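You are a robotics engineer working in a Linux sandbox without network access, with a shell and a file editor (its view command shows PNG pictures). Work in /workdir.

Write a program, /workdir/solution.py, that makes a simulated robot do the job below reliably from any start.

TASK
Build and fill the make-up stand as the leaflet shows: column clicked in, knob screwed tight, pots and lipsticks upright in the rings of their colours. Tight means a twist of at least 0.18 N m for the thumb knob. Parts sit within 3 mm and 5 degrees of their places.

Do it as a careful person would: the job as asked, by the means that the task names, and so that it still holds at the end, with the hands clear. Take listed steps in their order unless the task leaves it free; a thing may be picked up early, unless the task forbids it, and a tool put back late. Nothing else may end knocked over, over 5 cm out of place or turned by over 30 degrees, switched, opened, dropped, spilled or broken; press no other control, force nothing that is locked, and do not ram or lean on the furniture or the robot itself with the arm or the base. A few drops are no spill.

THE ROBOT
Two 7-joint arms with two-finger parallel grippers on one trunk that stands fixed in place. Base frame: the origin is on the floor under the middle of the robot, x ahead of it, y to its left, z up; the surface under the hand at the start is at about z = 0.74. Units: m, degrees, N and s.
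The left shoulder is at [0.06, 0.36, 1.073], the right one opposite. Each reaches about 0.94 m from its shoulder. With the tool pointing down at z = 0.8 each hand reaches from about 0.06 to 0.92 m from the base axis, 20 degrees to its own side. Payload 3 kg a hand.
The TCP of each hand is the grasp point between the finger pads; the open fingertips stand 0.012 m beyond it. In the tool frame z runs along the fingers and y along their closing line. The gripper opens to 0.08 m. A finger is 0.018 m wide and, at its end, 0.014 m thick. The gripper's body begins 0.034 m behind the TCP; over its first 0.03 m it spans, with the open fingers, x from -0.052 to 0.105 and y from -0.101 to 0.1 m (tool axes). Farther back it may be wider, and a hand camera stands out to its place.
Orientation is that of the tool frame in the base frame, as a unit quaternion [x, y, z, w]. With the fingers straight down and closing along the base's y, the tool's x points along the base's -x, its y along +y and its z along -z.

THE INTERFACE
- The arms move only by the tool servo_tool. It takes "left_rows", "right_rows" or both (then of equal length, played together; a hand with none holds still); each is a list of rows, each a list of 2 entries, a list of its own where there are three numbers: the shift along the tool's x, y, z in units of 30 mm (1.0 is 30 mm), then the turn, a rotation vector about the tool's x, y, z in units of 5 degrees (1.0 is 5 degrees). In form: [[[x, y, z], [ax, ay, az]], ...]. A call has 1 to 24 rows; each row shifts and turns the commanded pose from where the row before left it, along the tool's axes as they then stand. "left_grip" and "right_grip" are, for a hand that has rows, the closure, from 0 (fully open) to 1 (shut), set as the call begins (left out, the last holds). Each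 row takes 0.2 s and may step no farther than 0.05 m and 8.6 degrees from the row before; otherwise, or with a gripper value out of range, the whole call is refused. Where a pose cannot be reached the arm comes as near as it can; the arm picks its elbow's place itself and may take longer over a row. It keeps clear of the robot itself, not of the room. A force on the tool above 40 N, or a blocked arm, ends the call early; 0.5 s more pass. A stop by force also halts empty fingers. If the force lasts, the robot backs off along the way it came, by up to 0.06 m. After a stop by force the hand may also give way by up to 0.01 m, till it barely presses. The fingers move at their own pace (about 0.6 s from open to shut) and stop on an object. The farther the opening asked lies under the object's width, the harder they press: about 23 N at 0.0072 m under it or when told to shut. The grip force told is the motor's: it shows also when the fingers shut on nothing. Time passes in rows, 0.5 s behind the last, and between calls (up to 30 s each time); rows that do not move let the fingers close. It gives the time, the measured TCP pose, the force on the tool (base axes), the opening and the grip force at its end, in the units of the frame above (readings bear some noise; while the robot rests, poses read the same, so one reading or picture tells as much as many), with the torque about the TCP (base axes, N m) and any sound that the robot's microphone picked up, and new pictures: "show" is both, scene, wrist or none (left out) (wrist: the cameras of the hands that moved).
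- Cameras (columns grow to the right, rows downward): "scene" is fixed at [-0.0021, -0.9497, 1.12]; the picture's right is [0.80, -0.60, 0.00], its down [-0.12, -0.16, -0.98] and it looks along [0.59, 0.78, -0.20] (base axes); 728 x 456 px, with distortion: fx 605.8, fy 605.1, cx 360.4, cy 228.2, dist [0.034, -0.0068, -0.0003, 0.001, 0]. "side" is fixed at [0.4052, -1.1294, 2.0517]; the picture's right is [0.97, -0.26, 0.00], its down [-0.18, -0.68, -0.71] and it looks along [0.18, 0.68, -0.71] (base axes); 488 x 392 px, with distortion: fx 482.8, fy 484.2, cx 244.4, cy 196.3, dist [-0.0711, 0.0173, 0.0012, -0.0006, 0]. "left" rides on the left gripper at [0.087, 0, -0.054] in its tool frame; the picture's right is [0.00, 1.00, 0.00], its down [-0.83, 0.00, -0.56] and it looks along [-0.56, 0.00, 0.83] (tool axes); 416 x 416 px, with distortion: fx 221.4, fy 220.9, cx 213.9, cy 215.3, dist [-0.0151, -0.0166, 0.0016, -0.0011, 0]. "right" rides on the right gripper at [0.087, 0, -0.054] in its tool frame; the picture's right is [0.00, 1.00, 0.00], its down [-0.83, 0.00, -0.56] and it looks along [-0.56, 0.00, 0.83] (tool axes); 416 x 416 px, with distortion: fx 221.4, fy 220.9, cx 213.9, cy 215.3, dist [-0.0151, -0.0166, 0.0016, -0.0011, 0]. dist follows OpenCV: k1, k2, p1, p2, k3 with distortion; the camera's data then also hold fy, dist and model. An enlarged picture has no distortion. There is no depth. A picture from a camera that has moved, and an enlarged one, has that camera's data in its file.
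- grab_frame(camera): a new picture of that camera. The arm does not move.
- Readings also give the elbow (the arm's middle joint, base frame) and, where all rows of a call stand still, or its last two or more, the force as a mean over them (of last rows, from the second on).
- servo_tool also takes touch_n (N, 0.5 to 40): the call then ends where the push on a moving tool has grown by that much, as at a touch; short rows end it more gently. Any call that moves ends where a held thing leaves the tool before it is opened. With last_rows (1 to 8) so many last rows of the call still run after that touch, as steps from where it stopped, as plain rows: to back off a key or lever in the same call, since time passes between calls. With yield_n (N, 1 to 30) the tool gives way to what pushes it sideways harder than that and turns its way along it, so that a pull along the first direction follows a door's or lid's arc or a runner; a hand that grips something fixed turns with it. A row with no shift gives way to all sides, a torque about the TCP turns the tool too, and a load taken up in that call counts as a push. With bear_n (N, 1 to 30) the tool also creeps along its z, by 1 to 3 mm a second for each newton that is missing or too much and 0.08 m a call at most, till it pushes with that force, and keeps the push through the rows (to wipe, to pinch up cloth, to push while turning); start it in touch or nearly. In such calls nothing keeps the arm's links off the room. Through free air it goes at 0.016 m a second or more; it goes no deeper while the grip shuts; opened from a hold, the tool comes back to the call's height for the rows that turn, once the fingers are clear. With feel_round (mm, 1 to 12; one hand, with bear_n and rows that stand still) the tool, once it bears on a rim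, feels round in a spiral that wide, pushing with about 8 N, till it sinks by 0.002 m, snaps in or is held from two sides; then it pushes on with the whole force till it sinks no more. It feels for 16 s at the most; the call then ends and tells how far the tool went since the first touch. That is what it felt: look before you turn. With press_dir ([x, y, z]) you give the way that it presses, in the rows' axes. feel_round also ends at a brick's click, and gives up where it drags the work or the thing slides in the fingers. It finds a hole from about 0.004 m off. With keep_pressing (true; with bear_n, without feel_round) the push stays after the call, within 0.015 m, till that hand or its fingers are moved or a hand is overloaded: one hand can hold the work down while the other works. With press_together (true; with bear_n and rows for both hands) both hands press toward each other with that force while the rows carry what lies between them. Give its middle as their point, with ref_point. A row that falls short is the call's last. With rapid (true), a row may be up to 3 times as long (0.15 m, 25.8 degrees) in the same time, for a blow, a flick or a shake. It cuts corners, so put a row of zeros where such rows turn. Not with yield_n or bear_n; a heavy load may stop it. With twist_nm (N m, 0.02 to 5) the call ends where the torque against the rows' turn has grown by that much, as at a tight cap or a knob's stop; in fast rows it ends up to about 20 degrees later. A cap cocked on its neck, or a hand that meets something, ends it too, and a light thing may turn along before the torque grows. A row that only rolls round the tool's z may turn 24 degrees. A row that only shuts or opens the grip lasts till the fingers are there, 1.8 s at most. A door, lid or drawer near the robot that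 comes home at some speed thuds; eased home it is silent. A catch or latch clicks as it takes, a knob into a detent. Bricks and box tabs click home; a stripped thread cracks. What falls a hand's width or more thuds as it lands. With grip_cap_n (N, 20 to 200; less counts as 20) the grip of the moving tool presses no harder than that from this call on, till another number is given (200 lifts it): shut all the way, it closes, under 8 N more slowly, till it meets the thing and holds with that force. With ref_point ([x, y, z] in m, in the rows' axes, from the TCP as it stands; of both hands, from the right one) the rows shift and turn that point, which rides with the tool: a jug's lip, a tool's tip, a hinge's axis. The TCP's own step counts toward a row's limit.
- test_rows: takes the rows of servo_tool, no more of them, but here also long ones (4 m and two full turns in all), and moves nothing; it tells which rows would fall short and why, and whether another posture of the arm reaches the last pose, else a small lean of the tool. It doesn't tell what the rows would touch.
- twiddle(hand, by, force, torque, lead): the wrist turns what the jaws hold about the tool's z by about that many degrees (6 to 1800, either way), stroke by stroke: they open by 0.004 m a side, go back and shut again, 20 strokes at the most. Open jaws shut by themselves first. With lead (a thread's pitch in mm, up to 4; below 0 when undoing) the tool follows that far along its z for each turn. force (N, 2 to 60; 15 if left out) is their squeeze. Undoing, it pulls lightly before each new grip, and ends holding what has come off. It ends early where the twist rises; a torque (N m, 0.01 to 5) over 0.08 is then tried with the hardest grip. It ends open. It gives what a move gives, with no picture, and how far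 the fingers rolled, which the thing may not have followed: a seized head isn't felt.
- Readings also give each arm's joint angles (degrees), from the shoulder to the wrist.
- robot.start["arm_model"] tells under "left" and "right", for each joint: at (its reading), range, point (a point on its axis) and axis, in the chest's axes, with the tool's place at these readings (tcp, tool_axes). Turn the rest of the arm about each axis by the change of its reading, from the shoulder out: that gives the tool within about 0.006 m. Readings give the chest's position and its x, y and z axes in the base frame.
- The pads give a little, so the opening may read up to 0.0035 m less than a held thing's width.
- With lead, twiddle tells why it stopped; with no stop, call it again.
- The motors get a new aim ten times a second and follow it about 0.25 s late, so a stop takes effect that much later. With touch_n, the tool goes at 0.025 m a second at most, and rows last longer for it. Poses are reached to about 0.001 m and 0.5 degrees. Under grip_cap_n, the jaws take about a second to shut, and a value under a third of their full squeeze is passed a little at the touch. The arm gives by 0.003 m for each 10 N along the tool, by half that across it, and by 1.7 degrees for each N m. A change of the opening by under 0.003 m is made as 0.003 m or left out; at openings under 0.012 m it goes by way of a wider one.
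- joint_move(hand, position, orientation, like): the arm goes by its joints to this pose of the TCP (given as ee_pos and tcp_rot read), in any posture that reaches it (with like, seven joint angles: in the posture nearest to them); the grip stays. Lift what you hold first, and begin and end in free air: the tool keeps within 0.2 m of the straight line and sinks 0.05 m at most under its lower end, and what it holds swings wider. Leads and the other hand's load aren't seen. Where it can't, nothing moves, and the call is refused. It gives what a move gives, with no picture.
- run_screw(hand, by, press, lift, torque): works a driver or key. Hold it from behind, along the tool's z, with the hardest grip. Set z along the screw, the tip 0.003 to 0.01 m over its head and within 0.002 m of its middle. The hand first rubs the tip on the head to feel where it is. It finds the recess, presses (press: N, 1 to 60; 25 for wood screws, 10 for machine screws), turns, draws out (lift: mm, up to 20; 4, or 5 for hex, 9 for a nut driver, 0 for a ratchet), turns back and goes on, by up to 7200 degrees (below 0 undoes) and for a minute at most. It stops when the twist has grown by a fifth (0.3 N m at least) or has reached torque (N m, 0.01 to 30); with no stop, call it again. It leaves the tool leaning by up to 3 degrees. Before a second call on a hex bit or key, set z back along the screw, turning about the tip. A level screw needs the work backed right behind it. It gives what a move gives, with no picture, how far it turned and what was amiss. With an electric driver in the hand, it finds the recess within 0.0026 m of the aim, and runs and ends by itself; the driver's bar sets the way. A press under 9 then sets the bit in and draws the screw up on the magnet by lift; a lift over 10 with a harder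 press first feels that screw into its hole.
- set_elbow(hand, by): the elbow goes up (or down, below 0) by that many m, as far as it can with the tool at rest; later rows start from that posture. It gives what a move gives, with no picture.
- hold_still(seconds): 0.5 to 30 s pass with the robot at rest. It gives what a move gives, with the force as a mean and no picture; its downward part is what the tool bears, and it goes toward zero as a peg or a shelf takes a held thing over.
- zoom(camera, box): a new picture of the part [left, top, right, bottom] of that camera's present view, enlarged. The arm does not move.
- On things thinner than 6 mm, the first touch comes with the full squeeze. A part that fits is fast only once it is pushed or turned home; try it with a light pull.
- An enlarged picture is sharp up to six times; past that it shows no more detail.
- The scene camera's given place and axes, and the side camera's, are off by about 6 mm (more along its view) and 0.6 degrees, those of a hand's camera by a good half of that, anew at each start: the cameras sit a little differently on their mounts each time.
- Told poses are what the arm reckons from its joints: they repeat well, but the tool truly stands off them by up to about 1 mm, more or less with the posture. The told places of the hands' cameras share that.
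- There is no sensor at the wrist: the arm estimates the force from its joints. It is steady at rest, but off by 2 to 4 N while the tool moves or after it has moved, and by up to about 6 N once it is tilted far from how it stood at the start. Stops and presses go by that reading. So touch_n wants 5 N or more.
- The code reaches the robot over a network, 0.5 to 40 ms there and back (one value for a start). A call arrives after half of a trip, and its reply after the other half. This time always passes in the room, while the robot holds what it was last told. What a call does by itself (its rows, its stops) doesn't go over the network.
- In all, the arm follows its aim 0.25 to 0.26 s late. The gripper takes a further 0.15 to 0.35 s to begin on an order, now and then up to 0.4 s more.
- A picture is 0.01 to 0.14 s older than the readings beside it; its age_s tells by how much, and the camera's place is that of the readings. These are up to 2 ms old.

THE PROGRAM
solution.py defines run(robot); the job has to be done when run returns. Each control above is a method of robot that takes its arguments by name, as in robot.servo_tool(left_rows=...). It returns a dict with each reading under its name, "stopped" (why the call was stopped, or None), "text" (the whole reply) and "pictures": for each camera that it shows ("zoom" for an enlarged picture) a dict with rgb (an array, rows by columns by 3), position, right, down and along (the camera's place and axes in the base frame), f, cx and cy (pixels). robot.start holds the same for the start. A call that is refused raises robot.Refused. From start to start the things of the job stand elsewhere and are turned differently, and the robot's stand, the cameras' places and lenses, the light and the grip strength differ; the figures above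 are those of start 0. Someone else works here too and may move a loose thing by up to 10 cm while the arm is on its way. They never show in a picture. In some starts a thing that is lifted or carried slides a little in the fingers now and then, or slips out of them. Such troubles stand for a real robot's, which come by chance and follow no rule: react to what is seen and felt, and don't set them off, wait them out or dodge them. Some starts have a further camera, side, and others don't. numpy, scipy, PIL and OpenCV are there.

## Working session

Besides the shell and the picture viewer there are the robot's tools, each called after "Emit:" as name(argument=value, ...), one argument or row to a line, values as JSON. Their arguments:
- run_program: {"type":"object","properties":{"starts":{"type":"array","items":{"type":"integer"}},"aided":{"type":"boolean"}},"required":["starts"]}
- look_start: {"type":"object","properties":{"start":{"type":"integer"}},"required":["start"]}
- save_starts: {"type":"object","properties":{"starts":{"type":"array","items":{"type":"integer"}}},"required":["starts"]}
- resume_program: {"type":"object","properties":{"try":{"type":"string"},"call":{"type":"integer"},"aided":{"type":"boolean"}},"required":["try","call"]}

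Start 0 reads:
time: 0.0
left_ee_pos: [0.5705, 0.3617, 0.9924]
left_tcp_rot: [0.0, 1.0, 0.0, 0.0]
left_force: [0.0, 0.0, 0.0]
left_wrist_torque: [0.0, 0.0, 0.0]
left_grip_width: 0.08
left_grip_force: 0.0
left_joint angles: [0.1, -0.7, -0.3, 131.8, 0.0, 48.9, -0.2]
left_elbow: [0.1391, 0.3598, 1.39]
right_ee_pos: [0.5856, -0.2204, 0.9875]
right_tcp_rot: [0.0, 1.0, 0.0, 0.0]
right_force: [0.0, 0.0, 0.0]
right_wrist_torque: [0.0, 0.0, 0.0]
right_grip_width: 0.08
right_grip_force: 0.1
right_joint angles: [9.0, 5.1, 5.9, 125.3, -0.7, 49.6, 15.4]
right_elbow: [0.1669, -0.3341, 1.3802]
chest position: [-0.0002, 0.0002, 1.073]
chest axes: [[1.0, -0.0004, 0.0], [0.0004, 1.0, 0.0], [0.0, 0.0, 1.0]]
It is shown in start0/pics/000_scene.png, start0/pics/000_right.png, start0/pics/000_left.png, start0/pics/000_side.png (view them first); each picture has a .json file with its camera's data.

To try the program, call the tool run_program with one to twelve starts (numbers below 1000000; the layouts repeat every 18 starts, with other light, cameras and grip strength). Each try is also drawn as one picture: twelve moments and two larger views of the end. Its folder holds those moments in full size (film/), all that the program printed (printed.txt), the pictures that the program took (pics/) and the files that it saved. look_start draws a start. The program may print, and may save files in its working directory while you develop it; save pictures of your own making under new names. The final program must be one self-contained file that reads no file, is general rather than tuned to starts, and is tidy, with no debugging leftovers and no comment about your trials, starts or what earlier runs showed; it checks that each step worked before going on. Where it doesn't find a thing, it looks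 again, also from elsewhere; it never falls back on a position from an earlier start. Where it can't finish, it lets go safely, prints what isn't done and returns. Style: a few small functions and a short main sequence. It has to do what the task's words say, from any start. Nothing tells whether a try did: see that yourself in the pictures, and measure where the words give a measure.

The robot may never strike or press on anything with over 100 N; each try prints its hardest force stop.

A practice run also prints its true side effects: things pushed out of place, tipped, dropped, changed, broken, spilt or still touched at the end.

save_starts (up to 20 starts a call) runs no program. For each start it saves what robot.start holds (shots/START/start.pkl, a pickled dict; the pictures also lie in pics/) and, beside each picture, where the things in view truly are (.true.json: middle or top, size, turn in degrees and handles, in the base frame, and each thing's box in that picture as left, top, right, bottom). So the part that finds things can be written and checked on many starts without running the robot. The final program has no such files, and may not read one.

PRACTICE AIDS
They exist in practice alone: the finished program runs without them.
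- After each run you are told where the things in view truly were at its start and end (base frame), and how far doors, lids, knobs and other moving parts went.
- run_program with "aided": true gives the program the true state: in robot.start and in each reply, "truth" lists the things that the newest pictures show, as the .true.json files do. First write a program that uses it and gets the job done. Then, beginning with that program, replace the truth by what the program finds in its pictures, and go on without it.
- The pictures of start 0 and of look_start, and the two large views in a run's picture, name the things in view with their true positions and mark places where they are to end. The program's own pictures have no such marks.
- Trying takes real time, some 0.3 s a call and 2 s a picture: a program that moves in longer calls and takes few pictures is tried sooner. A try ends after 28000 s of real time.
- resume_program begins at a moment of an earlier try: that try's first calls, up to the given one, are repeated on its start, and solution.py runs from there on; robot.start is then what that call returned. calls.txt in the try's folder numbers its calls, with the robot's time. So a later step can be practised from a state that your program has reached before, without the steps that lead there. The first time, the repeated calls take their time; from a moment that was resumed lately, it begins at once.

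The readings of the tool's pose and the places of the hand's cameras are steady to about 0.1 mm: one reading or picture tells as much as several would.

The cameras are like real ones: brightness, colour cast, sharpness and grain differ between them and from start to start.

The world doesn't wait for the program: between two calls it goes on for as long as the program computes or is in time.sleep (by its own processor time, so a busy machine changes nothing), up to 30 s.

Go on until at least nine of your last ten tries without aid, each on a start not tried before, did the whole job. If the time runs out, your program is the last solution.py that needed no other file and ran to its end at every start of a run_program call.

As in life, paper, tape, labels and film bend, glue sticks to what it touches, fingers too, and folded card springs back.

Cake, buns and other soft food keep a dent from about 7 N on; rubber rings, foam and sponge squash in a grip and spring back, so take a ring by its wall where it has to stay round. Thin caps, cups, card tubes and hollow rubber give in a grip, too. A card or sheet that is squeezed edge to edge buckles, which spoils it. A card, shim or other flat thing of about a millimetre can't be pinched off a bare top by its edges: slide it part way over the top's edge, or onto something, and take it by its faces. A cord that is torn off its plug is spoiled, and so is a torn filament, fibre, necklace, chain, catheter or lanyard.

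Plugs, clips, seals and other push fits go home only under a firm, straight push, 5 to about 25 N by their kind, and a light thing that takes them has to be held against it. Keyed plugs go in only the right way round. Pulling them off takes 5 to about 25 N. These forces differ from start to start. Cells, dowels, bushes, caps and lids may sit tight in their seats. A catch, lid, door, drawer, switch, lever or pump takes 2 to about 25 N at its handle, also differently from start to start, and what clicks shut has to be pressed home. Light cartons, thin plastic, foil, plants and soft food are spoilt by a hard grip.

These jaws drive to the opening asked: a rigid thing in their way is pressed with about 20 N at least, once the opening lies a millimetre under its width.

```bash
cd /workdir; ls -laR . | head -60; cat start0/pics/*.json; nproc; free -g; python3 -c "import cv2, scipy, numpy, sys; print(cv2.__version__, scipy.__version__, numpy.__version__, sys.version)"
```

```text
.:
total 16
drwxr-xr-x  4 agent agent 4096 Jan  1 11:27 .
drwxr-xr-x 22 root  root  4096 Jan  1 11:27 ..
drwxr-xr-x  2 agent agent 4096 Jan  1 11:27 pics
drwxr-xr-x  3 agent agent 4096 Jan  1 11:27 start0

./pics:
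total 8
drwxr-xr-x 2 agent agent 4096 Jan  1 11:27 .
drwxr-xr-x 4 agent agent 4096 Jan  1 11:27 ..

./start0:
total 12
drwxr-xr-x 3 agent agent 4096 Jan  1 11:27 .
drwxr-xr-x 4 agent agent 4096 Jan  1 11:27 ..
drwxr-xr-x 2 agent agent 4096 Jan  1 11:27 pics

./start0/pics:
total 1304
drwxr-xr-x 2 agent agent   4096 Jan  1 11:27 .
drwxr-xr-x 3 agent agent   4096 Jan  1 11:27 ..
-rw-r--r-- 1 agent agent    276 Jan  1  1970 000_left.json
-rw-r--r-- 1 agent agent 235050 Jan  1  1970 000_left.png
-rw-r--r-- 1 agent agent    272 Jan  1  1970 000_right.json
-rw-r--r-- 1 agent agent 284130 Jan  1  1970 000_right.png
-rw-r--r-- 1 agent agent    272 Jan  1  1970 000_scene.json
-rw-r--r-- 1 agent agent 498893 Jan  1  1970 000_scene.png
-rw-r--r-- 1 agent agent    276 Jan  1  1970 000_side.json
-rw-r--r-- 1 agent agent 286560 Jan  1  1970 000_side.png
{"position": [0.4831, 0.3621, 1.0456], "right": [-0.0003, 1.0, 0.0007], "down": [0.8278, -0.0001, 0.5611], "along": [0.5611, 0.0007, -0.8278], "f": 221.4, "cx": 213.9, "cy": 215.3, "fy": 220.9, "dist": [-0.0151, -0.0166, 0.0016, -0.0011, 0], "model": "radial", "age_s": 0.093}{"position": [0.4999, -0.2201, 1.041], "right": [-0.0007, 1.0, 0.0011], "down": [0.8269, 0.0, 0.5624], "along": [0.5624, 0.0013, -0.8269], "f": 221.4, "cx": 213.9, "cy": 215.3, "fy": 220.9, "dist": [-0.0151, -0.0166, 0.0016, -0.0011, 0], "model": "radial", "age_s": 0.104}{"position": [-0.0021, -0.9497, 1.12], "right": [0.7977, -0.603, 0.0], "down": [-0.1194, -0.158, -0.9802], "along": [0.5911, 0.7819, -0.198], "f": 605.8, "cx": 360.4, "cy": 228.2, "fy": 605.1, "dist": [0.034, -0.0068, -0.0003, 0.001, 0], "model": "radial", "age_s": 0.094}{"position": [0.4052, -1.1294, 2.0517], "right": [0.9653, -0.2613, 0.0], "down": [-0.1845, -0.6815, -0.7082], "along": [0.185, 0.6836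, -0.706], "f": 482.8, "cx": 244.4, "cy": 196.3, "fy": 484.2, "dist": [-0.0711, 0.0173, 0.0012, -0.0006, 0], "model": "radial", "age_s": 0.094}2
               total        used        free      shared  buff/cache   available
Mem:               3           0           3           0           0           3
Swap:              0           0           0
4.12.0 1.16.1 2.3.5 3.13.15 (main, Aug  5 2026, 12:25:43) [GCC 15.3.0]
```

View /workdir/start0/pics/000_scene.png

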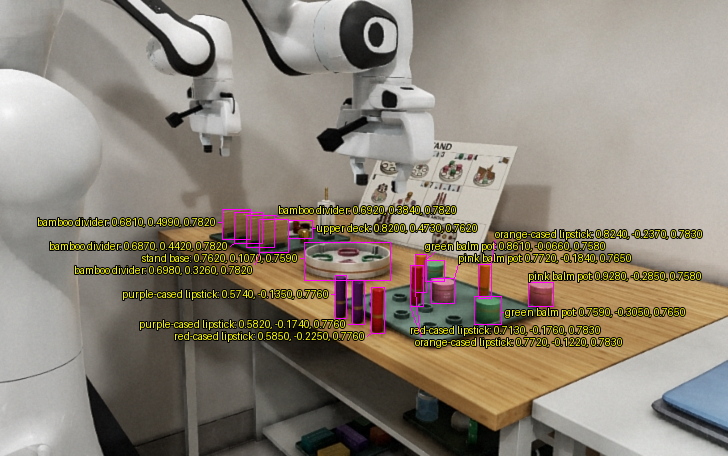

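View /workdir/start0/pics/000_right.png

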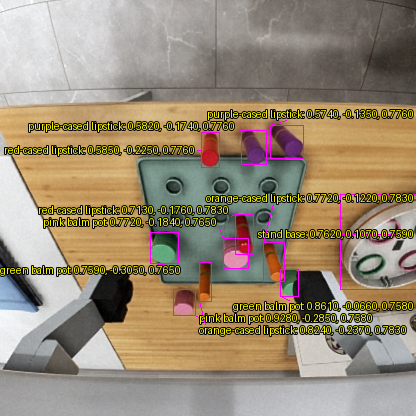

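View /workdir/start0/pics/000_left.png

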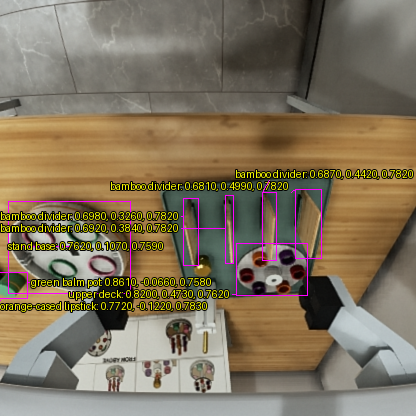

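View /workdir/start0/pics/000_side.png

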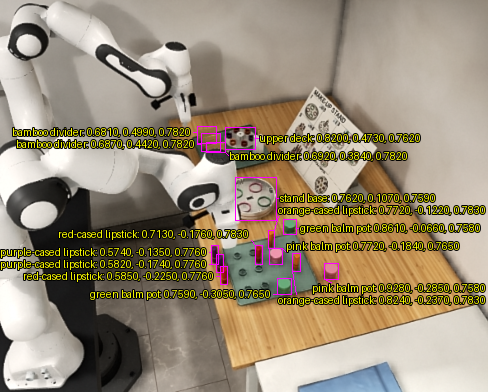

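Emit:
save_starts(
  starts=[0,1,2,3,4,5,6,7,8,9,10,11,12,13,14,15,16,17],
)

```text
shots/0: start.pkl, pics/000_scene.true.json, pics/000_right.true.json, pics/000_left.true.json, pics/000_side.true.json
shots/1: start.pkl, pics/000_scene.true.json, pics/000_right.true.json, pics/000_left.true.json, pics/000_side.true.json
shots/2: start.pkl, pics/000_scene.true.json, pics/000_right.true.json, pics/000_left.true.json, pics/000_side.true.json
shots/3: start.pkl, pics/000_scene.true.json, pics/000_right.true.json, pics/000_left.true.json, pics/000_side.true.json
shots/4: start.pkl, pics/000_scene.true.json, pics/000_right.true.json, pics/000_left.true.json, pics/000_side.true.json
shots/5: start.pkl, pics/000_scene.true.json, pics/000_right.true.json, pics/000_left.true.json, pics/000_side.true.json
shots/6: start.pkl, pics/000_scene.true.json, pics/000_right.true.json, pics/000_left.true.json, pics/000_side.true.json
shots/7: start.pkl, pics/000_scene.true.json, pics/000_right.true.json, pics/000_left.true.json, pics/000_side.true.json
shots/8: start.pkl, pics/000_scene.true.json, pics/000_right.true.json, pics/000_left.true.json, pics/000_side.true.json
shots/9: start.pkl, pics/000_scene.true.json, pics/000_right.true.json, pics/000_left.true.json, pics/000_side.true.json
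shots/10: start.pkl, pics/000_scene.true.json, pics/000_right.true.json, pics/000_left.true.json, pics/000_side.true.json
shots/11: start.pkl, pics/000_scene.true.json, pics/000_right.true.json, pics/000_left.true.json, pics/000_side.true.json
shots/12: start.pkl, pics/000_scene.true.json, pics/000_right.true.json, pics/000_left.true.json, pics/000_side.true.json
shots/13: start.pkl, pics/000_scene.true.json, pics/000_right.true.json, pics/000_left.true.json, pics/000_side.true.json
shots/14: start.pkl, pics/000_scene.true.json, pics/000_right.true.json, pics/000_left.true.json, pics/000_side.true.json
shots/15: start.pkl, pics/000_scene.true.json, pics/000_right.true.json, pics/000_left.true.json, pics/000_side.true.json
shots/16: start.pkl, pics/000_scene.true.json, pics/000_right.true.json, pics/000_left.true.json, pics/000_side.true.json
shots/17: start.pkl, pics/000_scene.true.json, pics/000_right.true.json, pics/000_left.true.json, pics/000_side.true.json
```

```bash
cd /workdir; ls -la shots/0 shots/0/pics; for c in scene right left side; do echo == $c; cat shots/0/pics/000_$c.true.json; echo; done; python3 -c "
import pickle
s=pickle.load(open('shots/0/start.pkl','rb'))
for k,v in s.items():
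    if k=='pictures':
        for c,p in v.items(): print(c,{a:(b if a!='rgb' else b.shape) for a,b in p.items()})
    else: print(k,v)
"
```

```text
shots/0:
total 2568
drwxr-xr-x  3 agent agent    4096 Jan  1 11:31 .
drwxr-xr-x 20 agent agent    4096 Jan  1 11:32 ..
drwxr-xr-x  2 agent agent    4096 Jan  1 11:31 pics
-rw-r--r--  1 agent agent 2613587 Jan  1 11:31 start.pkl

shots/0/pics:
total 1284
drwxr-xr-x 2 agent agent   4096 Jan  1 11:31 .
drwxr-xr-x 3 agent agent   4096 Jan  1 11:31 ..
-rw-r--r-- 1 agent agent    276 Jan  1  1970 000_left.json
-rw-r--r-- 1 agent agent 230871 Jan  1  1970 000_left.png
-rw-r--r-- 1 agent agent   2610 Jan  1  1970 000_left.true.json
-rw-r--r-- 1 agent agent    272 Jan  1  1970 000_right.json
-rw-r--r-- 1 agent agent 277939 Jan  1  1970 000_right.png
-rw-r--r-- 1 agent agent   2701 Jan  1  1970 000_right.true.json
-rw-r--r-- 1 agent agent    272 Jan  1  1970 000_scene.json
-rw-r--r-- 1 agent agent 490860 Jan  1  1970 000_scene.png
-rw-r--r-- 1 agent agent   2846 Jan  1  1970 000_scene.true.json
-rw-r--r-- 1 agent agent    276 Jan  1  1970 000_side.json
-rw-r--r-- 1 agent agent 268163 Jan  1  1970 000_side.png
-rw-r--r-- 1 agent agent   2817 Jan  1  1970 000_side.true.json
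== scene
{"time_s": 0.0, "things": [{"name": "stand base", "centre": [0.762, 0.107, 0.759], "size": [0.191, 0.191, 0.038], "yaw": -173.0, "tilt": 0, "foot_top_z": [0.74, 0.778], "box": [304, 242, 390, 280]}, {"name": "pink balm pot", "centre": [0.772, -0.184, 0.765], "size": [0.042, 0.042, 0.036], "yaw": -20.0, "tilt": 0, "foot_top_z": [0.747, 0.783], "box": [431, 278, 454, 303]}, {"name": "green balm pot", "centre": [0.861, -0.066, 0.758], "size": [0.042, 0.042, 0.036], "yaw": 52.0, "tilt": 0, "foot_top_z": [0.74, 0.776], "box": [425, 260, 444, 281]}, {"name": "pink balm pot", "centre": [0.928, -0.285, 0.758], "size": [0.042, 0.042, 0.036], "yaw": -140.0, "tilt": 0, "foot_top_z": [0.74, 0.776], "box": [528, 282, 553, 306]}, {"name": "green balm pot", "centre": [0.759, -0.305, 0.765], "size": [0.042, 0.042, 0.036], "yaw": 122.0, "tilt": 0, "foot_top_z": [0.747, 0.783], "box": [474, 296, 501, 324]}, {"name": "bamboo divider", "centre": [0.681, 0.499, 0.782], "size": [0.08, 0.004, 0.07], "yaw": 5.0, "tilt": 0, "foot_top_z": [0.747, 0.817], "box": [222, 209, 250, 239]}, {"name": "bamboo divider", "centre": [0.687, 0.442, 0.782], "size": [0.08, 0.004, 0.07], "yaw": 5.0, "tilt": 0, "foot_top_z": [0.747, 0.817], "box": [234, 212, 262, 243]}, {"name": "bamboo divider", "centre": [0.692, 0.384, 0.782], "size": [0.08, 0.004, 0.07], "yaw": 5.0, "tilt": 0, "foot_top_z": [0.747, 0.817], "box": [246, 215, 274, 247]}, {"name": "bamboo divider", "centre": [0.698, 0.326, 0.782], "size": [0.08, 0.004, 0.07], "yaw": 5.0, "tilt": 0, "foot_top_z": [0.747, 0.817], "box": [259, 219, 288, 252]}, {"name": "upper deck", "centre": [0.82, 0.473, 0.762], "size": [0.136, 0.136, 0.03], "yaw": -85.0, "tilt": 0, "foot_top_z": [0.747, 0.777], "box": [288, 220, 312, 238]}, {"name": "red-cased lipstick",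 "centre": [0.713, -0.176, 0.783], "size": [0.02, 0.02, 0.072], "yaw": -159.0, "tilt": 0, "foot_top_z": [0.747, 0.819], "box": [410, 265, 423, 306]}, {"name": "purple-cased lipstick", "centre": [0.582, -0.174, 0.776], "size": [0.02, 0.02, 0.072], "yaw": -23.0, "tilt": 0, "foot_top_z": [0.74, 0.812], "box": [352, 280, 364, 324]}, {"name": "orange-cased lipstick", "centre": [0.772, -0.122, 0.783], "size": [0.02, 0.02, 0.072], "yaw": 71.0, "tilt": 0, "foot_top_z": [0.747, 0.819], "box": [415, 254, 426, 292]}, {"name": "red-cased lipstick", "centre": [0.585, -0.225, 0.776], "size": [0.02, 0.02, 0.072], "yaw": -112.0, "tilt": 0, "foot_top_z": [0.74, 0.812], "box": [371, 287, 384, 333]}, {"name": "purple-cased lipstick", "centre": [0.574, -0.135, 0.776], "size": [0.02, 0.02, 0.072], "yaw": -162.0, "tilt": 0, "foot_top_z": [0.74, 0.812], "box": [335, 275, 346, 318]}, {"name": "orange-cased lipstick", "centre": [0.824, -0.237, 0.783], "size": [0.02, 0.02, 0.072], "yaw": -19.0, "tilt": 0, "foot_top_z": [0.747, 0.819], "box": [478, 264, 491, 298]}]}
== right
{"time_s": 0.0, "things": [{"name": "stand base", "centre": [0.762, 0.107, 0.759], "size": [0.191, 0.191, 0.038], "yaw": -173.0, "tilt": 0, "foot_top_z": [0.74, 0.778], "box": [340, 194, 463, 289]}, {"name": "pink balm pot", "centre": [0.772, -0.184, 0.765], "size": [0.042, 0.042, 0.036], "yaw": -20.0, "tilt": 0, "foot_top_z": [0.747, 0.783], "box": [223, 238, 248, 268]}, {"name": "green balm pot", "centre": [0.861, -0.066, 0.758], "size": [0.042, 0.042, 0.036], "yaw": 52.0, "tilt": 0, "foot_top_z": [0.74, 0.776], "box": [280, 269, 298, 296]}, {"name": "pink balm pot", "centre": [0.928, -0.285, 0.758], "size": [0.042, 0.042, 0.036], "yaw": -140.0, "tilt": 0, "foot_top_z": [0.74, 0.776], "box": [173, 289, 195, 315]}, {"name": "green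 balm pot", "centre": [0.759, -0.305, 0.765], "size": [0.042, 0.042, 0.036], "yaw": 122.0, "tilt": 0, "foot_top_z": [0.747, 0.783], "box": [150, 232, 178, 263]}, {"name": "bamboo divider", "centre": [0.681, 0.499, 0.782], "size": [0.08, 0.004, 0.07], "yaw": 5.0, "tilt": 0, "foot_top_z": [0.747, 0.817]}, {"name": "bamboo divider", "centre": [0.687, 0.442, 0.782], "size": [0.08, 0.004, 0.07], "yaw": 5.0, "tilt": 0, "foot_top_z": [0.747, 0.817]}, {"name": "bamboo divider", "centre": [0.692, 0.384, 0.782], "size": [0.08, 0.004, 0.07], "yaw": 5.0, "tilt": 0, "foot_top_z": [0.747, 0.817]}, {"name": "bamboo divider", "centre": [0.698, 0.326, 0.782], "size": [0.08, 0.004, 0.07], "yaw": 5.0, "tilt": 0, "foot_top_z": [0.747, 0.817]}, {"name": "upper deck", "centre": [0.82, 0.473, 0.762], "size": [0.136, 0.136, 0.03], "yaw": -85.0, "tilt": 0, "foot_top_z": [0.747, 0.777]}, {"name": "red-cased lipstick", "centre": [0.713, -0.176, 0.783], "size": [0.02, 0.02, 0.072], "yaw": -159.0, "tilt": 0, "foot_top_z": [0.747, 0.819], "box": [235, 214, 253, 254]}, {"name": "purple-cased lipstick", "centre": [0.582, -0.174, 0.776], "size": [0.02, 0.02, 0.072], "yaw": -23.0, "tilt": 0, "foot_top_z": [0.74, 0.812], "box": [241, 130, 266, 164]}, {"name": "orange-cased lipstick", "centre": [0.772, -0.122, 0.783], "size": [0.02, 0.02, 0.072], "yaw": 71.0, "tilt": 0, "foot_top_z": [0.747, 0.819], "box": [263, 242, 284, 281]}, {"name": "red-cased lipstick", "centre": [0.585, -0.225, 0.776], "size": [0.02, 0.02, 0.072], "yaw": -112.0, "tilt": 0, "foot_top_z": [0.74, 0.812], "box": [201, 132, 219, 167]}, {"name": "purple-cased lipstick", "centre": [0.574, -0.135, 0.776], "size": [0.02, 0.02, 0.072], "yaw": -162.0, "tilt": 0, "foot_top_z": [0.74, 0.812], "box": [270, 125, 303, 158]}, {"name": "orange-cased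 lipstick", "centre": [0.824, -0.237, 0.783], "size": [0.02, 0.02, 0.072], "yaw": -19.0, "tilt": 0, "foot_top_z": [0.747, 0.819], "box": [199, 262, 211, 301]}]}
== left
{"time_s": 0.0, "things": [{"name": "stand base", "centre": [0.762, 0.107, 0.759], "size": [0.191, 0.191, 0.038], "yaw": -173.0, "tilt": 0, "foot_top_z": [0.74, 0.778], "box": [8, 201, 130, 293]}, {"name": "pink balm pot", "centre": [0.772, -0.184, 0.765], "size": [0.042, 0.042, 0.036], "yaw": -20.0, "tilt": 0, "foot_top_z": [0.747, 0.783]}, {"name": "green balm pot", "centre": [0.861, -0.066, 0.758], "size": [0.042, 0.042, 0.036], "yaw": 52.0, "tilt": 0, "foot_top_z": [0.74, 0.776], "box": [-5, 272, 27, 298]}, {"name": "pink balm pot", "centre": [0.928, -0.285, 0.758], "size": [0.042, 0.042, 0.036], "yaw": -140.0, "tilt": 0, "foot_top_z": [0.74, 0.776]}, {"name": "green balm pot", "centre": [0.759, -0.305, 0.765], "size": [0.042, 0.042, 0.036], "yaw": 122.0, "tilt": 0, "foot_top_z": [0.747, 0.783]}, {"name": "bamboo divider", "centre": [0.681, 0.499, 0.782], "size": [0.08, 0.004, 0.07], "yaw": 5.0, "tilt": 0, "foot_top_z": [0.747, 0.817], "box": [295, 189, 321, 258]}, {"name": "bamboo divider", "centre": [0.687, 0.442, 0.782], "size": [0.08, 0.004, 0.07], "yaw": 5.0, "tilt": 0, "foot_top_z": [0.747, 0.817], "box": [262, 192, 276, 260]}, {"name": "bamboo divider", "centre": [0.692, 0.384, 0.782], "size": [0.08, 0.004, 0.07], "yaw": 5.0, "tilt": 0, "foot_top_z": [0.747, 0.817], "box": [225, 195, 233, 263]}, {"name": "bamboo divider", "centre": [0.698, 0.326, 0.782], "size": [0.08, 0.004, 0.07], "yaw": 5.0, "tilt": 0, "foot_top_z": [0.747, 0.817], "box": [183, 198, 198, 265]}, {"name": "upper deck", "centre": [0.82, 0.473, 0.762], "size": [0.136, 0.136, 0.03], "yaw": -85.0, "tilt": 0, "foot_top_z": [0.747,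 0.777], "box": [236, 243, 307, 295]}, {"name": "red-cased lipstick", "centre": [0.713, -0.176, 0.783], "size": [0.02, 0.02, 0.072], "yaw": -159.0, "tilt": 0, "foot_top_z": [0.747, 0.819]}, {"name": "purple-cased lipstick", "centre": [0.582, -0.174, 0.776], "size": [0.02, 0.02, 0.072], "yaw": -23.0, "tilt": 0, "foot_top_z": [0.74, 0.812]}, {"name": "orange-cased lipstick", "centre": [0.772, -0.122, 0.783], "size": [0.02, 0.02, 0.072], "yaw": 71.0, "tilt": 0, "foot_top_z": [0.747, 0.819], "box": [-37, 247, -29, 259]}, {"name": "red-cased lipstick", "centre": [0.585, -0.225, 0.776], "size": [0.02, 0.02, 0.072], "yaw": -112.0, "tilt": 0, "foot_top_z": [0.74, 0.812]}, {"name": "purple-cased lipstick", "centre": [0.574, -0.135, 0.776], "size": [0.02, 0.02, 0.072], "yaw": -162.0, "tilt": 0, "foot_top_z": [0.74, 0.812]}, {"name": "orange-cased lipstick", "centre": [0.824, -0.237, 0.783], "size": [0.02, 0.02, 0.072], "yaw": -19.0, "tilt": 0, "foot_top_z": [0.747, 0.819]}]}
== side
{"time_s": 0.0, "things": [{"name": "stand base", "centre": [0.762, 0.107, 0.759], "size": [0.191, 0.191, 0.038], "yaw": -173.0, "tilt": 0, "foot_top_z": [0.74, 0.778], "box": [235, 177, 276, 220]}, {"name": "pink balm pot", "centre": [0.772, -0.184, 0.765], "size": [0.042, 0.042, 0.036], "yaw": -20.0, "tilt": 0, "foot_top_z": [0.747, 0.783], "box": [269, 248, 282, 264]}, {"name": "green balm pot", "centre": [0.861, -0.066, 0.758], "size": [0.042, 0.042, 0.036], "yaw": 52.0, "tilt": 0, "foot_top_z": [0.74, 0.776], "box": [283, 219, 296, 234]}, {"name": "pink balm pot", "centre": [0.928, -0.285, 0.758], "size": [0.042, 0.042, 0.036], "yaw": -140.0, "tilt": 0, "foot_top_z": [0.74, 0.776], "box": [324, 263, 338, 279]}, {"name": "green balm pot", "centre": [0.759, -0.305, 0.765], "size": [0.042, 0.042, 0.036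], "yaw": 122.0, "tilt": 0, "foot_top_z": [0.747, 0.783], "box": [277, 278, 291, 294]}, {"name": "bamboo divider", "centre": [0.681, 0.499, 0.782], "size": [0.08, 0.004, 0.07], "yaw": 5.0, "tilt": 0, "foot_top_z": [0.747, 0.817], "box": [197, 126, 216, 143]}, {"name": "bamboo divider", "centre": [0.687, 0.442, 0.782], "size": [0.08, 0.004, 0.07], "yaw": 5.0, "tilt": 0, "foot_top_z": [0.747, 0.817], "box": [201, 133, 220, 151]}, {"name": "bamboo divider", "centre": [0.692, 0.384, 0.782], "size": [0.08, 0.004, 0.07], "yaw": 5.0, "tilt": 0, "foot_top_z": [0.747, 0.817], "box": [206, 142, 225, 152]}, {"name": "bamboo divider", "centre": [0.698, 0.326, 0.782], "size": [0.08, 0.004, 0.07], "yaw": 5.0, "tilt": 0, "foot_top_z": [0.747, 0.817]}, {"name": "upper deck", "centre": [0.82, 0.473, 0.762], "size": [0.136, 0.136, 0.03], "yaw": -85.0, "tilt": 0, "foot_top_z": [0.747, 0.777], "box": [225, 127, 255, 149]}, {"name": "red-cased lipstick", "centre": [0.713, -0.176, 0.783], "size": [0.02, 0.02, 0.072], "yaw": -159.0, "tilt": 0, "foot_top_z": [0.747, 0.819], "box": [255, 245, 262, 264]}, {"name": "purple-cased lipstick", "centre": [0.582, -0.174, 0.776], "size": [0.02, 0.02, 0.072], "yaw": -23.0, "tilt": 0, "foot_top_z": [0.74, 0.812], "box": [216, 254, 223, 272]}, {"name": "orange-cased lipstick", "centre": [0.772, -0.122, 0.783], "size": [0.02, 0.02, 0.072], "yaw": 71.0, "tilt": 0, "foot_top_z": [0.747, 0.819], "box": [268, 230, 274, 248]}, {"name": "red-cased lipstick", "centre": [0.585, -0.225, 0.776], "size": [0.02, 0.02, 0.072], "yaw": -112.0, "tilt": 0, "foot_top_z": [0.74, 0.812], "box": [220, 266, 227, 284]}, {"name": "purple-cased lipstick", "centre": [0.574, -0.135, 0.776], "size": [0.02, 0.02, 0.072], "yaw": -162.0, "tilt": 0, "foot_top_z": [0.74, 0.812], "box": [211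, 245, 218, 264]}, {"name": "orange-cased lipstick", "centre": [0.824, -0.237, 0.783], "size": [0.02, 0.02, 0.072], "yaw": -19.0, "tilt": 0, "foot_top_z": [0.747, 0.819], "box": [292, 253, 300, 271]}]}
stopped None
text time: 0.0
left_ee_pos: [0.5705, 0.3617, 0.9924]
left_tcp_rot: [0.0, 1.0, 0.0, 0.0]
left_force: [0.0, 0.0, 0.0]
left_wrist_torque: [0.0, 0.0, 0.0]
left_grip_width: 0.08
left_grip_force: 0.0
left_joint angles: [0.1, -0.7, -0.3, 131.8, 0.0, 48.9, -0.2]
left_elbow: [0.1391, 0.3598, 1.39]
right_ee_pos: [0.5856, -0.2204, 0.9875]
right_tcp_rot: [0.0, 1.0, 0.0, 0.0]
right_force: [0.0, 0.0, 0.0]
right_wrist_torque: [0.0, 0.0, 0.0]
right_grip_width: 0.08
right_grip_force: 0.1
right_joint angles: [9.0, 5.1, 5.9, 125.3, -0.7, 49.6, 15.4]
right_elbow: [0.1669, -0.3341, 1.3802]
chest position: [-0.0002, 0.0002, 1.073]
chest axes: [[1.0, -0.0004, 0.0], [0.0004, 1.0, 0.0], [0.0, 0.0, 1.0]]
time 0.0
left_ee_pos [0.5705, 0.3617, 0.9924]
left_tcp_rot [0.0, 1.0, 0.0, 0.0]
left_force [0.0, 0.0, 0.0]
left_wrist_torque [0.0, 0.0, 0.0]
left_grip_width 0.08
left_grip_force 0.0
left_joint angles [0.1, -0.7, -0.3, 131.8, 0.0, 48.9, -0.2]
left_elbow [0.1391, 0.3598, 1.39]
right_ee_pos [0.5856, -0.2204, 0.9875]
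right_tcp_rot [0.0, 1.0, 0.0, 0.0]
right_force [0.0, 0.0, 0.0]
right_wrist_torque [0.0, 0.0, 0.0]
right_grip_width 0.08
right_grip_force 0.1
right_joint angles [9.0, 5.1, 5.9, 125.3, -0.7, 49.6, 15.4]
right_elbow [0.1669, -0.3341, 1.3802]
chest position [-0.0002, 0.0002, 1.073]
chest axes [[1.0, -0.0004, 0.0], [0.0004, 1.0, 0.0], [0.0, 0.0, 1.0]]
scene {'position': array([-0.0021, -0.9497,  1.12  ]), 'right': array([ 0.7977, -0.603 ,  0.    ]), 'down': array([-0.1194, -0.158 , -0.9802]), 'along': array([ 0.5911,  0.7819, -0.198 ]), 'f': 605.8, 'cx': 360.4, 'cy': 228.2, 'fy': 605.1, 'dist': array([ 0.034 , -0.0068, -0.0003,  0.001 ,  0.    ]), 'model': 'radial', 'age_s': 0.094, 'rgb': (456, 728, 3)}
right {'position': array([ 0.4999, -0.2201,  1.041 ]), 'right': array([-7.0e-04,  1.0e+00,  1.1e-03]), 'down': array([0.8269, 0.    , 0.5624]), 'along': array([ 0.5624,  0.0013, -0.8269]), 'f': 221.4, 'cx': 213.9, 'cy': 215.3, 'fy': 220.9, 'dist': array([-0.0151, -0.0166,  0.0016, -0.0011,  0.    ]), 'model': 'radial', 'age_s': 0.104, 'rgb': (416, 416, 3)}
left {'position': array([0.4831, 0.3621, 1.0456]), 'right': array([-3.e-04,  1.e+00,  7.e-04]), 'down': array([ 8.278e-01, -1.000e-04,  5.611e-01]), 'along': array([ 5.611e-01,  7.000e-04, -8.278e-01]), 'f': 221.4, 'cx': 213.9, 'cy': 215.3, 'fy': 220.9, 'dist': array([-0.0151, -0.0166,  0.0016, -0.0011,  0.    ]), 'model': 'radial', 'age_s': 0.093, 'rgb': (416, 416, 3)}
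side {'position': array([ 0.4052, -1.1294,  2.0517]), 'right': array([ 0.9653, -0.2613,  0.    ]), 'down': array([-0.1845, -0.6815, -0.7082]), 'along': array([ 0.185 ,  0.6836, -0.706 ]), 'f': 482.8, 'cx': 244.4, 'cy': 196.3, 'fy': 484.2, 'dist': array([-0.0711,  0.0173,  0.0012, -0.0006,  0.    ]), 'model': 'radial', 'age_s': 0.094, 'rgb': (392, 488, 3)}
arm_model {'left': {'at': [0.09, -0.66, -0.31, 131.77, -0.01, 48.94, -0.23], 'range': [[-164.0, 164.0], [-99.0, 99.0], [-164.0, 164.0], [6.0, 174.0], [-164.0, 164.0], [-33.0, 179.0], [-209.0, 119.0]], 'point': [[0.06, 0.36, 0.0], [0.06, 0.36, 0.0], [0.0563, 0.36, 0.316], [0.1388, 0.3603, 0.3169], [0.4824, 0.3616, 0.1266], [0.4824, 0.3616, 0.1266], [0.5703, 0.362, 0.0196]], 'axis': [[0.0, 0.0, -1.0], [0.0016, 1.0, 0.0], [0.0116, 0.0, -0.9999], [-0.0039, 1.0, -0.0001], [-0.7535, -0.0029, 0.6575], [-0.0037, 1.0, 0.0001], [0.0008, -0.0001, 1.0]], 'slides': [False, False, False, False, False, False, False], 'tcp': [0.5702, 0.362, -0.0804], 'tool_axes': [[-1.0, 0.0003, 0.0008], [0.0003, 1.0, 0.0001], [-0.0008, 0.0001, -1.0]]}, 'right': {'at': [9.03, 5.09, 5.94, 125.34, -0.66, 49.57, 15.36], 'range': [[-164.0, 164.0], [-99.0, 99.0], [-164.0, 164.0], [6.0, 174.0], [-164.0, 164.0], [-33.0, 179.0], [-209.0, 119.0]], 'point': [[0.06, -0.36, 0.0], [0.06, -0.36, 0.0], [0.0877, -0.3556, 0.3148], [0.167, -0.3343, 0.3075], [0.5008, -0.2434, 0.1215], [0.5008, -0.2434, 0.1215], [0.5857, -0.22, 0.0145]], 'axis': [[0.0, 0.0, 1.0], [-0.157, 0.9876, 0.0], [0.0875, 0.0139, 0.9961], [-0.258, 0.9661, 0.0092], [0.7343, 0.2023, -0.648], [-0.2652, 0.9642, 0.0004], [0.0004, 0.0006, -1.0]], 'slides': [False, False, False, False, False, False, False], 'tcp': [0.5857, -0.22, -0.0855], 'tool_axes': [[-1.0, -0.0003, -0.0004], [-0.0003, 1.0, 0.0006], [0.0004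, 0.0006, -1.0]]}}
```

```bash
cd /workdir; mkdir -p v; python3 -c "
from PIL import Image
for c in ['scene','left','right','side']:
    ims=[Image.open(f'shots/{i}/pics/000_{c}.png') for i in range(18)]
    print(c,[im.size for im in ims])
for c in ['left','right']:
    W=Image.new('RGB',(416*6,416*3))
    for i in range(18):
        W.paste(Image.open(f'shots/{i}/pics/000_{c}.png'),((i%6)*416,(i//6)*416))
    W.save(f'v/all_{c}.png')
W=Image.new('RGB',(728*3,456*6))
for i in range(18):
    W.paste(Image.open(f'shots/{i}/pics/000_scene.png'),((i%3)*728,(i//3)*456))
W.crop((0,0,728*3,456*3)).save('v/all_scene_a.png');W.crop((0,456*3,728*3,456*6)).save('v/all_scene_b.png')
"
```

```text
scene [(728, 456), (728, 456), (728, 456), (728, 456), (728, 456), (728, 456), (728, 456), (728, 456), (728, 456), (728, 456), (728, 456), (728, 456), (728, 456), (728, 456), (728, 456), (728, 456), (728, 456), (728, 456)]
left [(416, 416), (416, 416), (416, 416), (416, 416), (416, 416), (416, 416), (416, 416), (416, 416), (416, 416), (416, 416), (416, 416), (416, 416), (416, 416), (416, 416), (416, 416), (416, 416), (416, 416), (416, 416)]
right [(416, 416), (416, 416), (416, 416), (416, 416), (416, 416), (416, 416), (416, 416), (416, 416), (416, 416), (416, 416), (416, 416), (416, 416), (416, 416), (416, 416), (416, 416), (416, 416), (416, 416), (416, 416)]
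side [(488, 392), (488, 392), (488, 392), (488, 392), (488, 392), (488, 392), (488, 392), (488, 392), (488, 392), (488, 392), (488, 392), (488, 392), (488, 392), (488, 392), (488, 392), (488, 392), (488, 392), (488, 392)]
```

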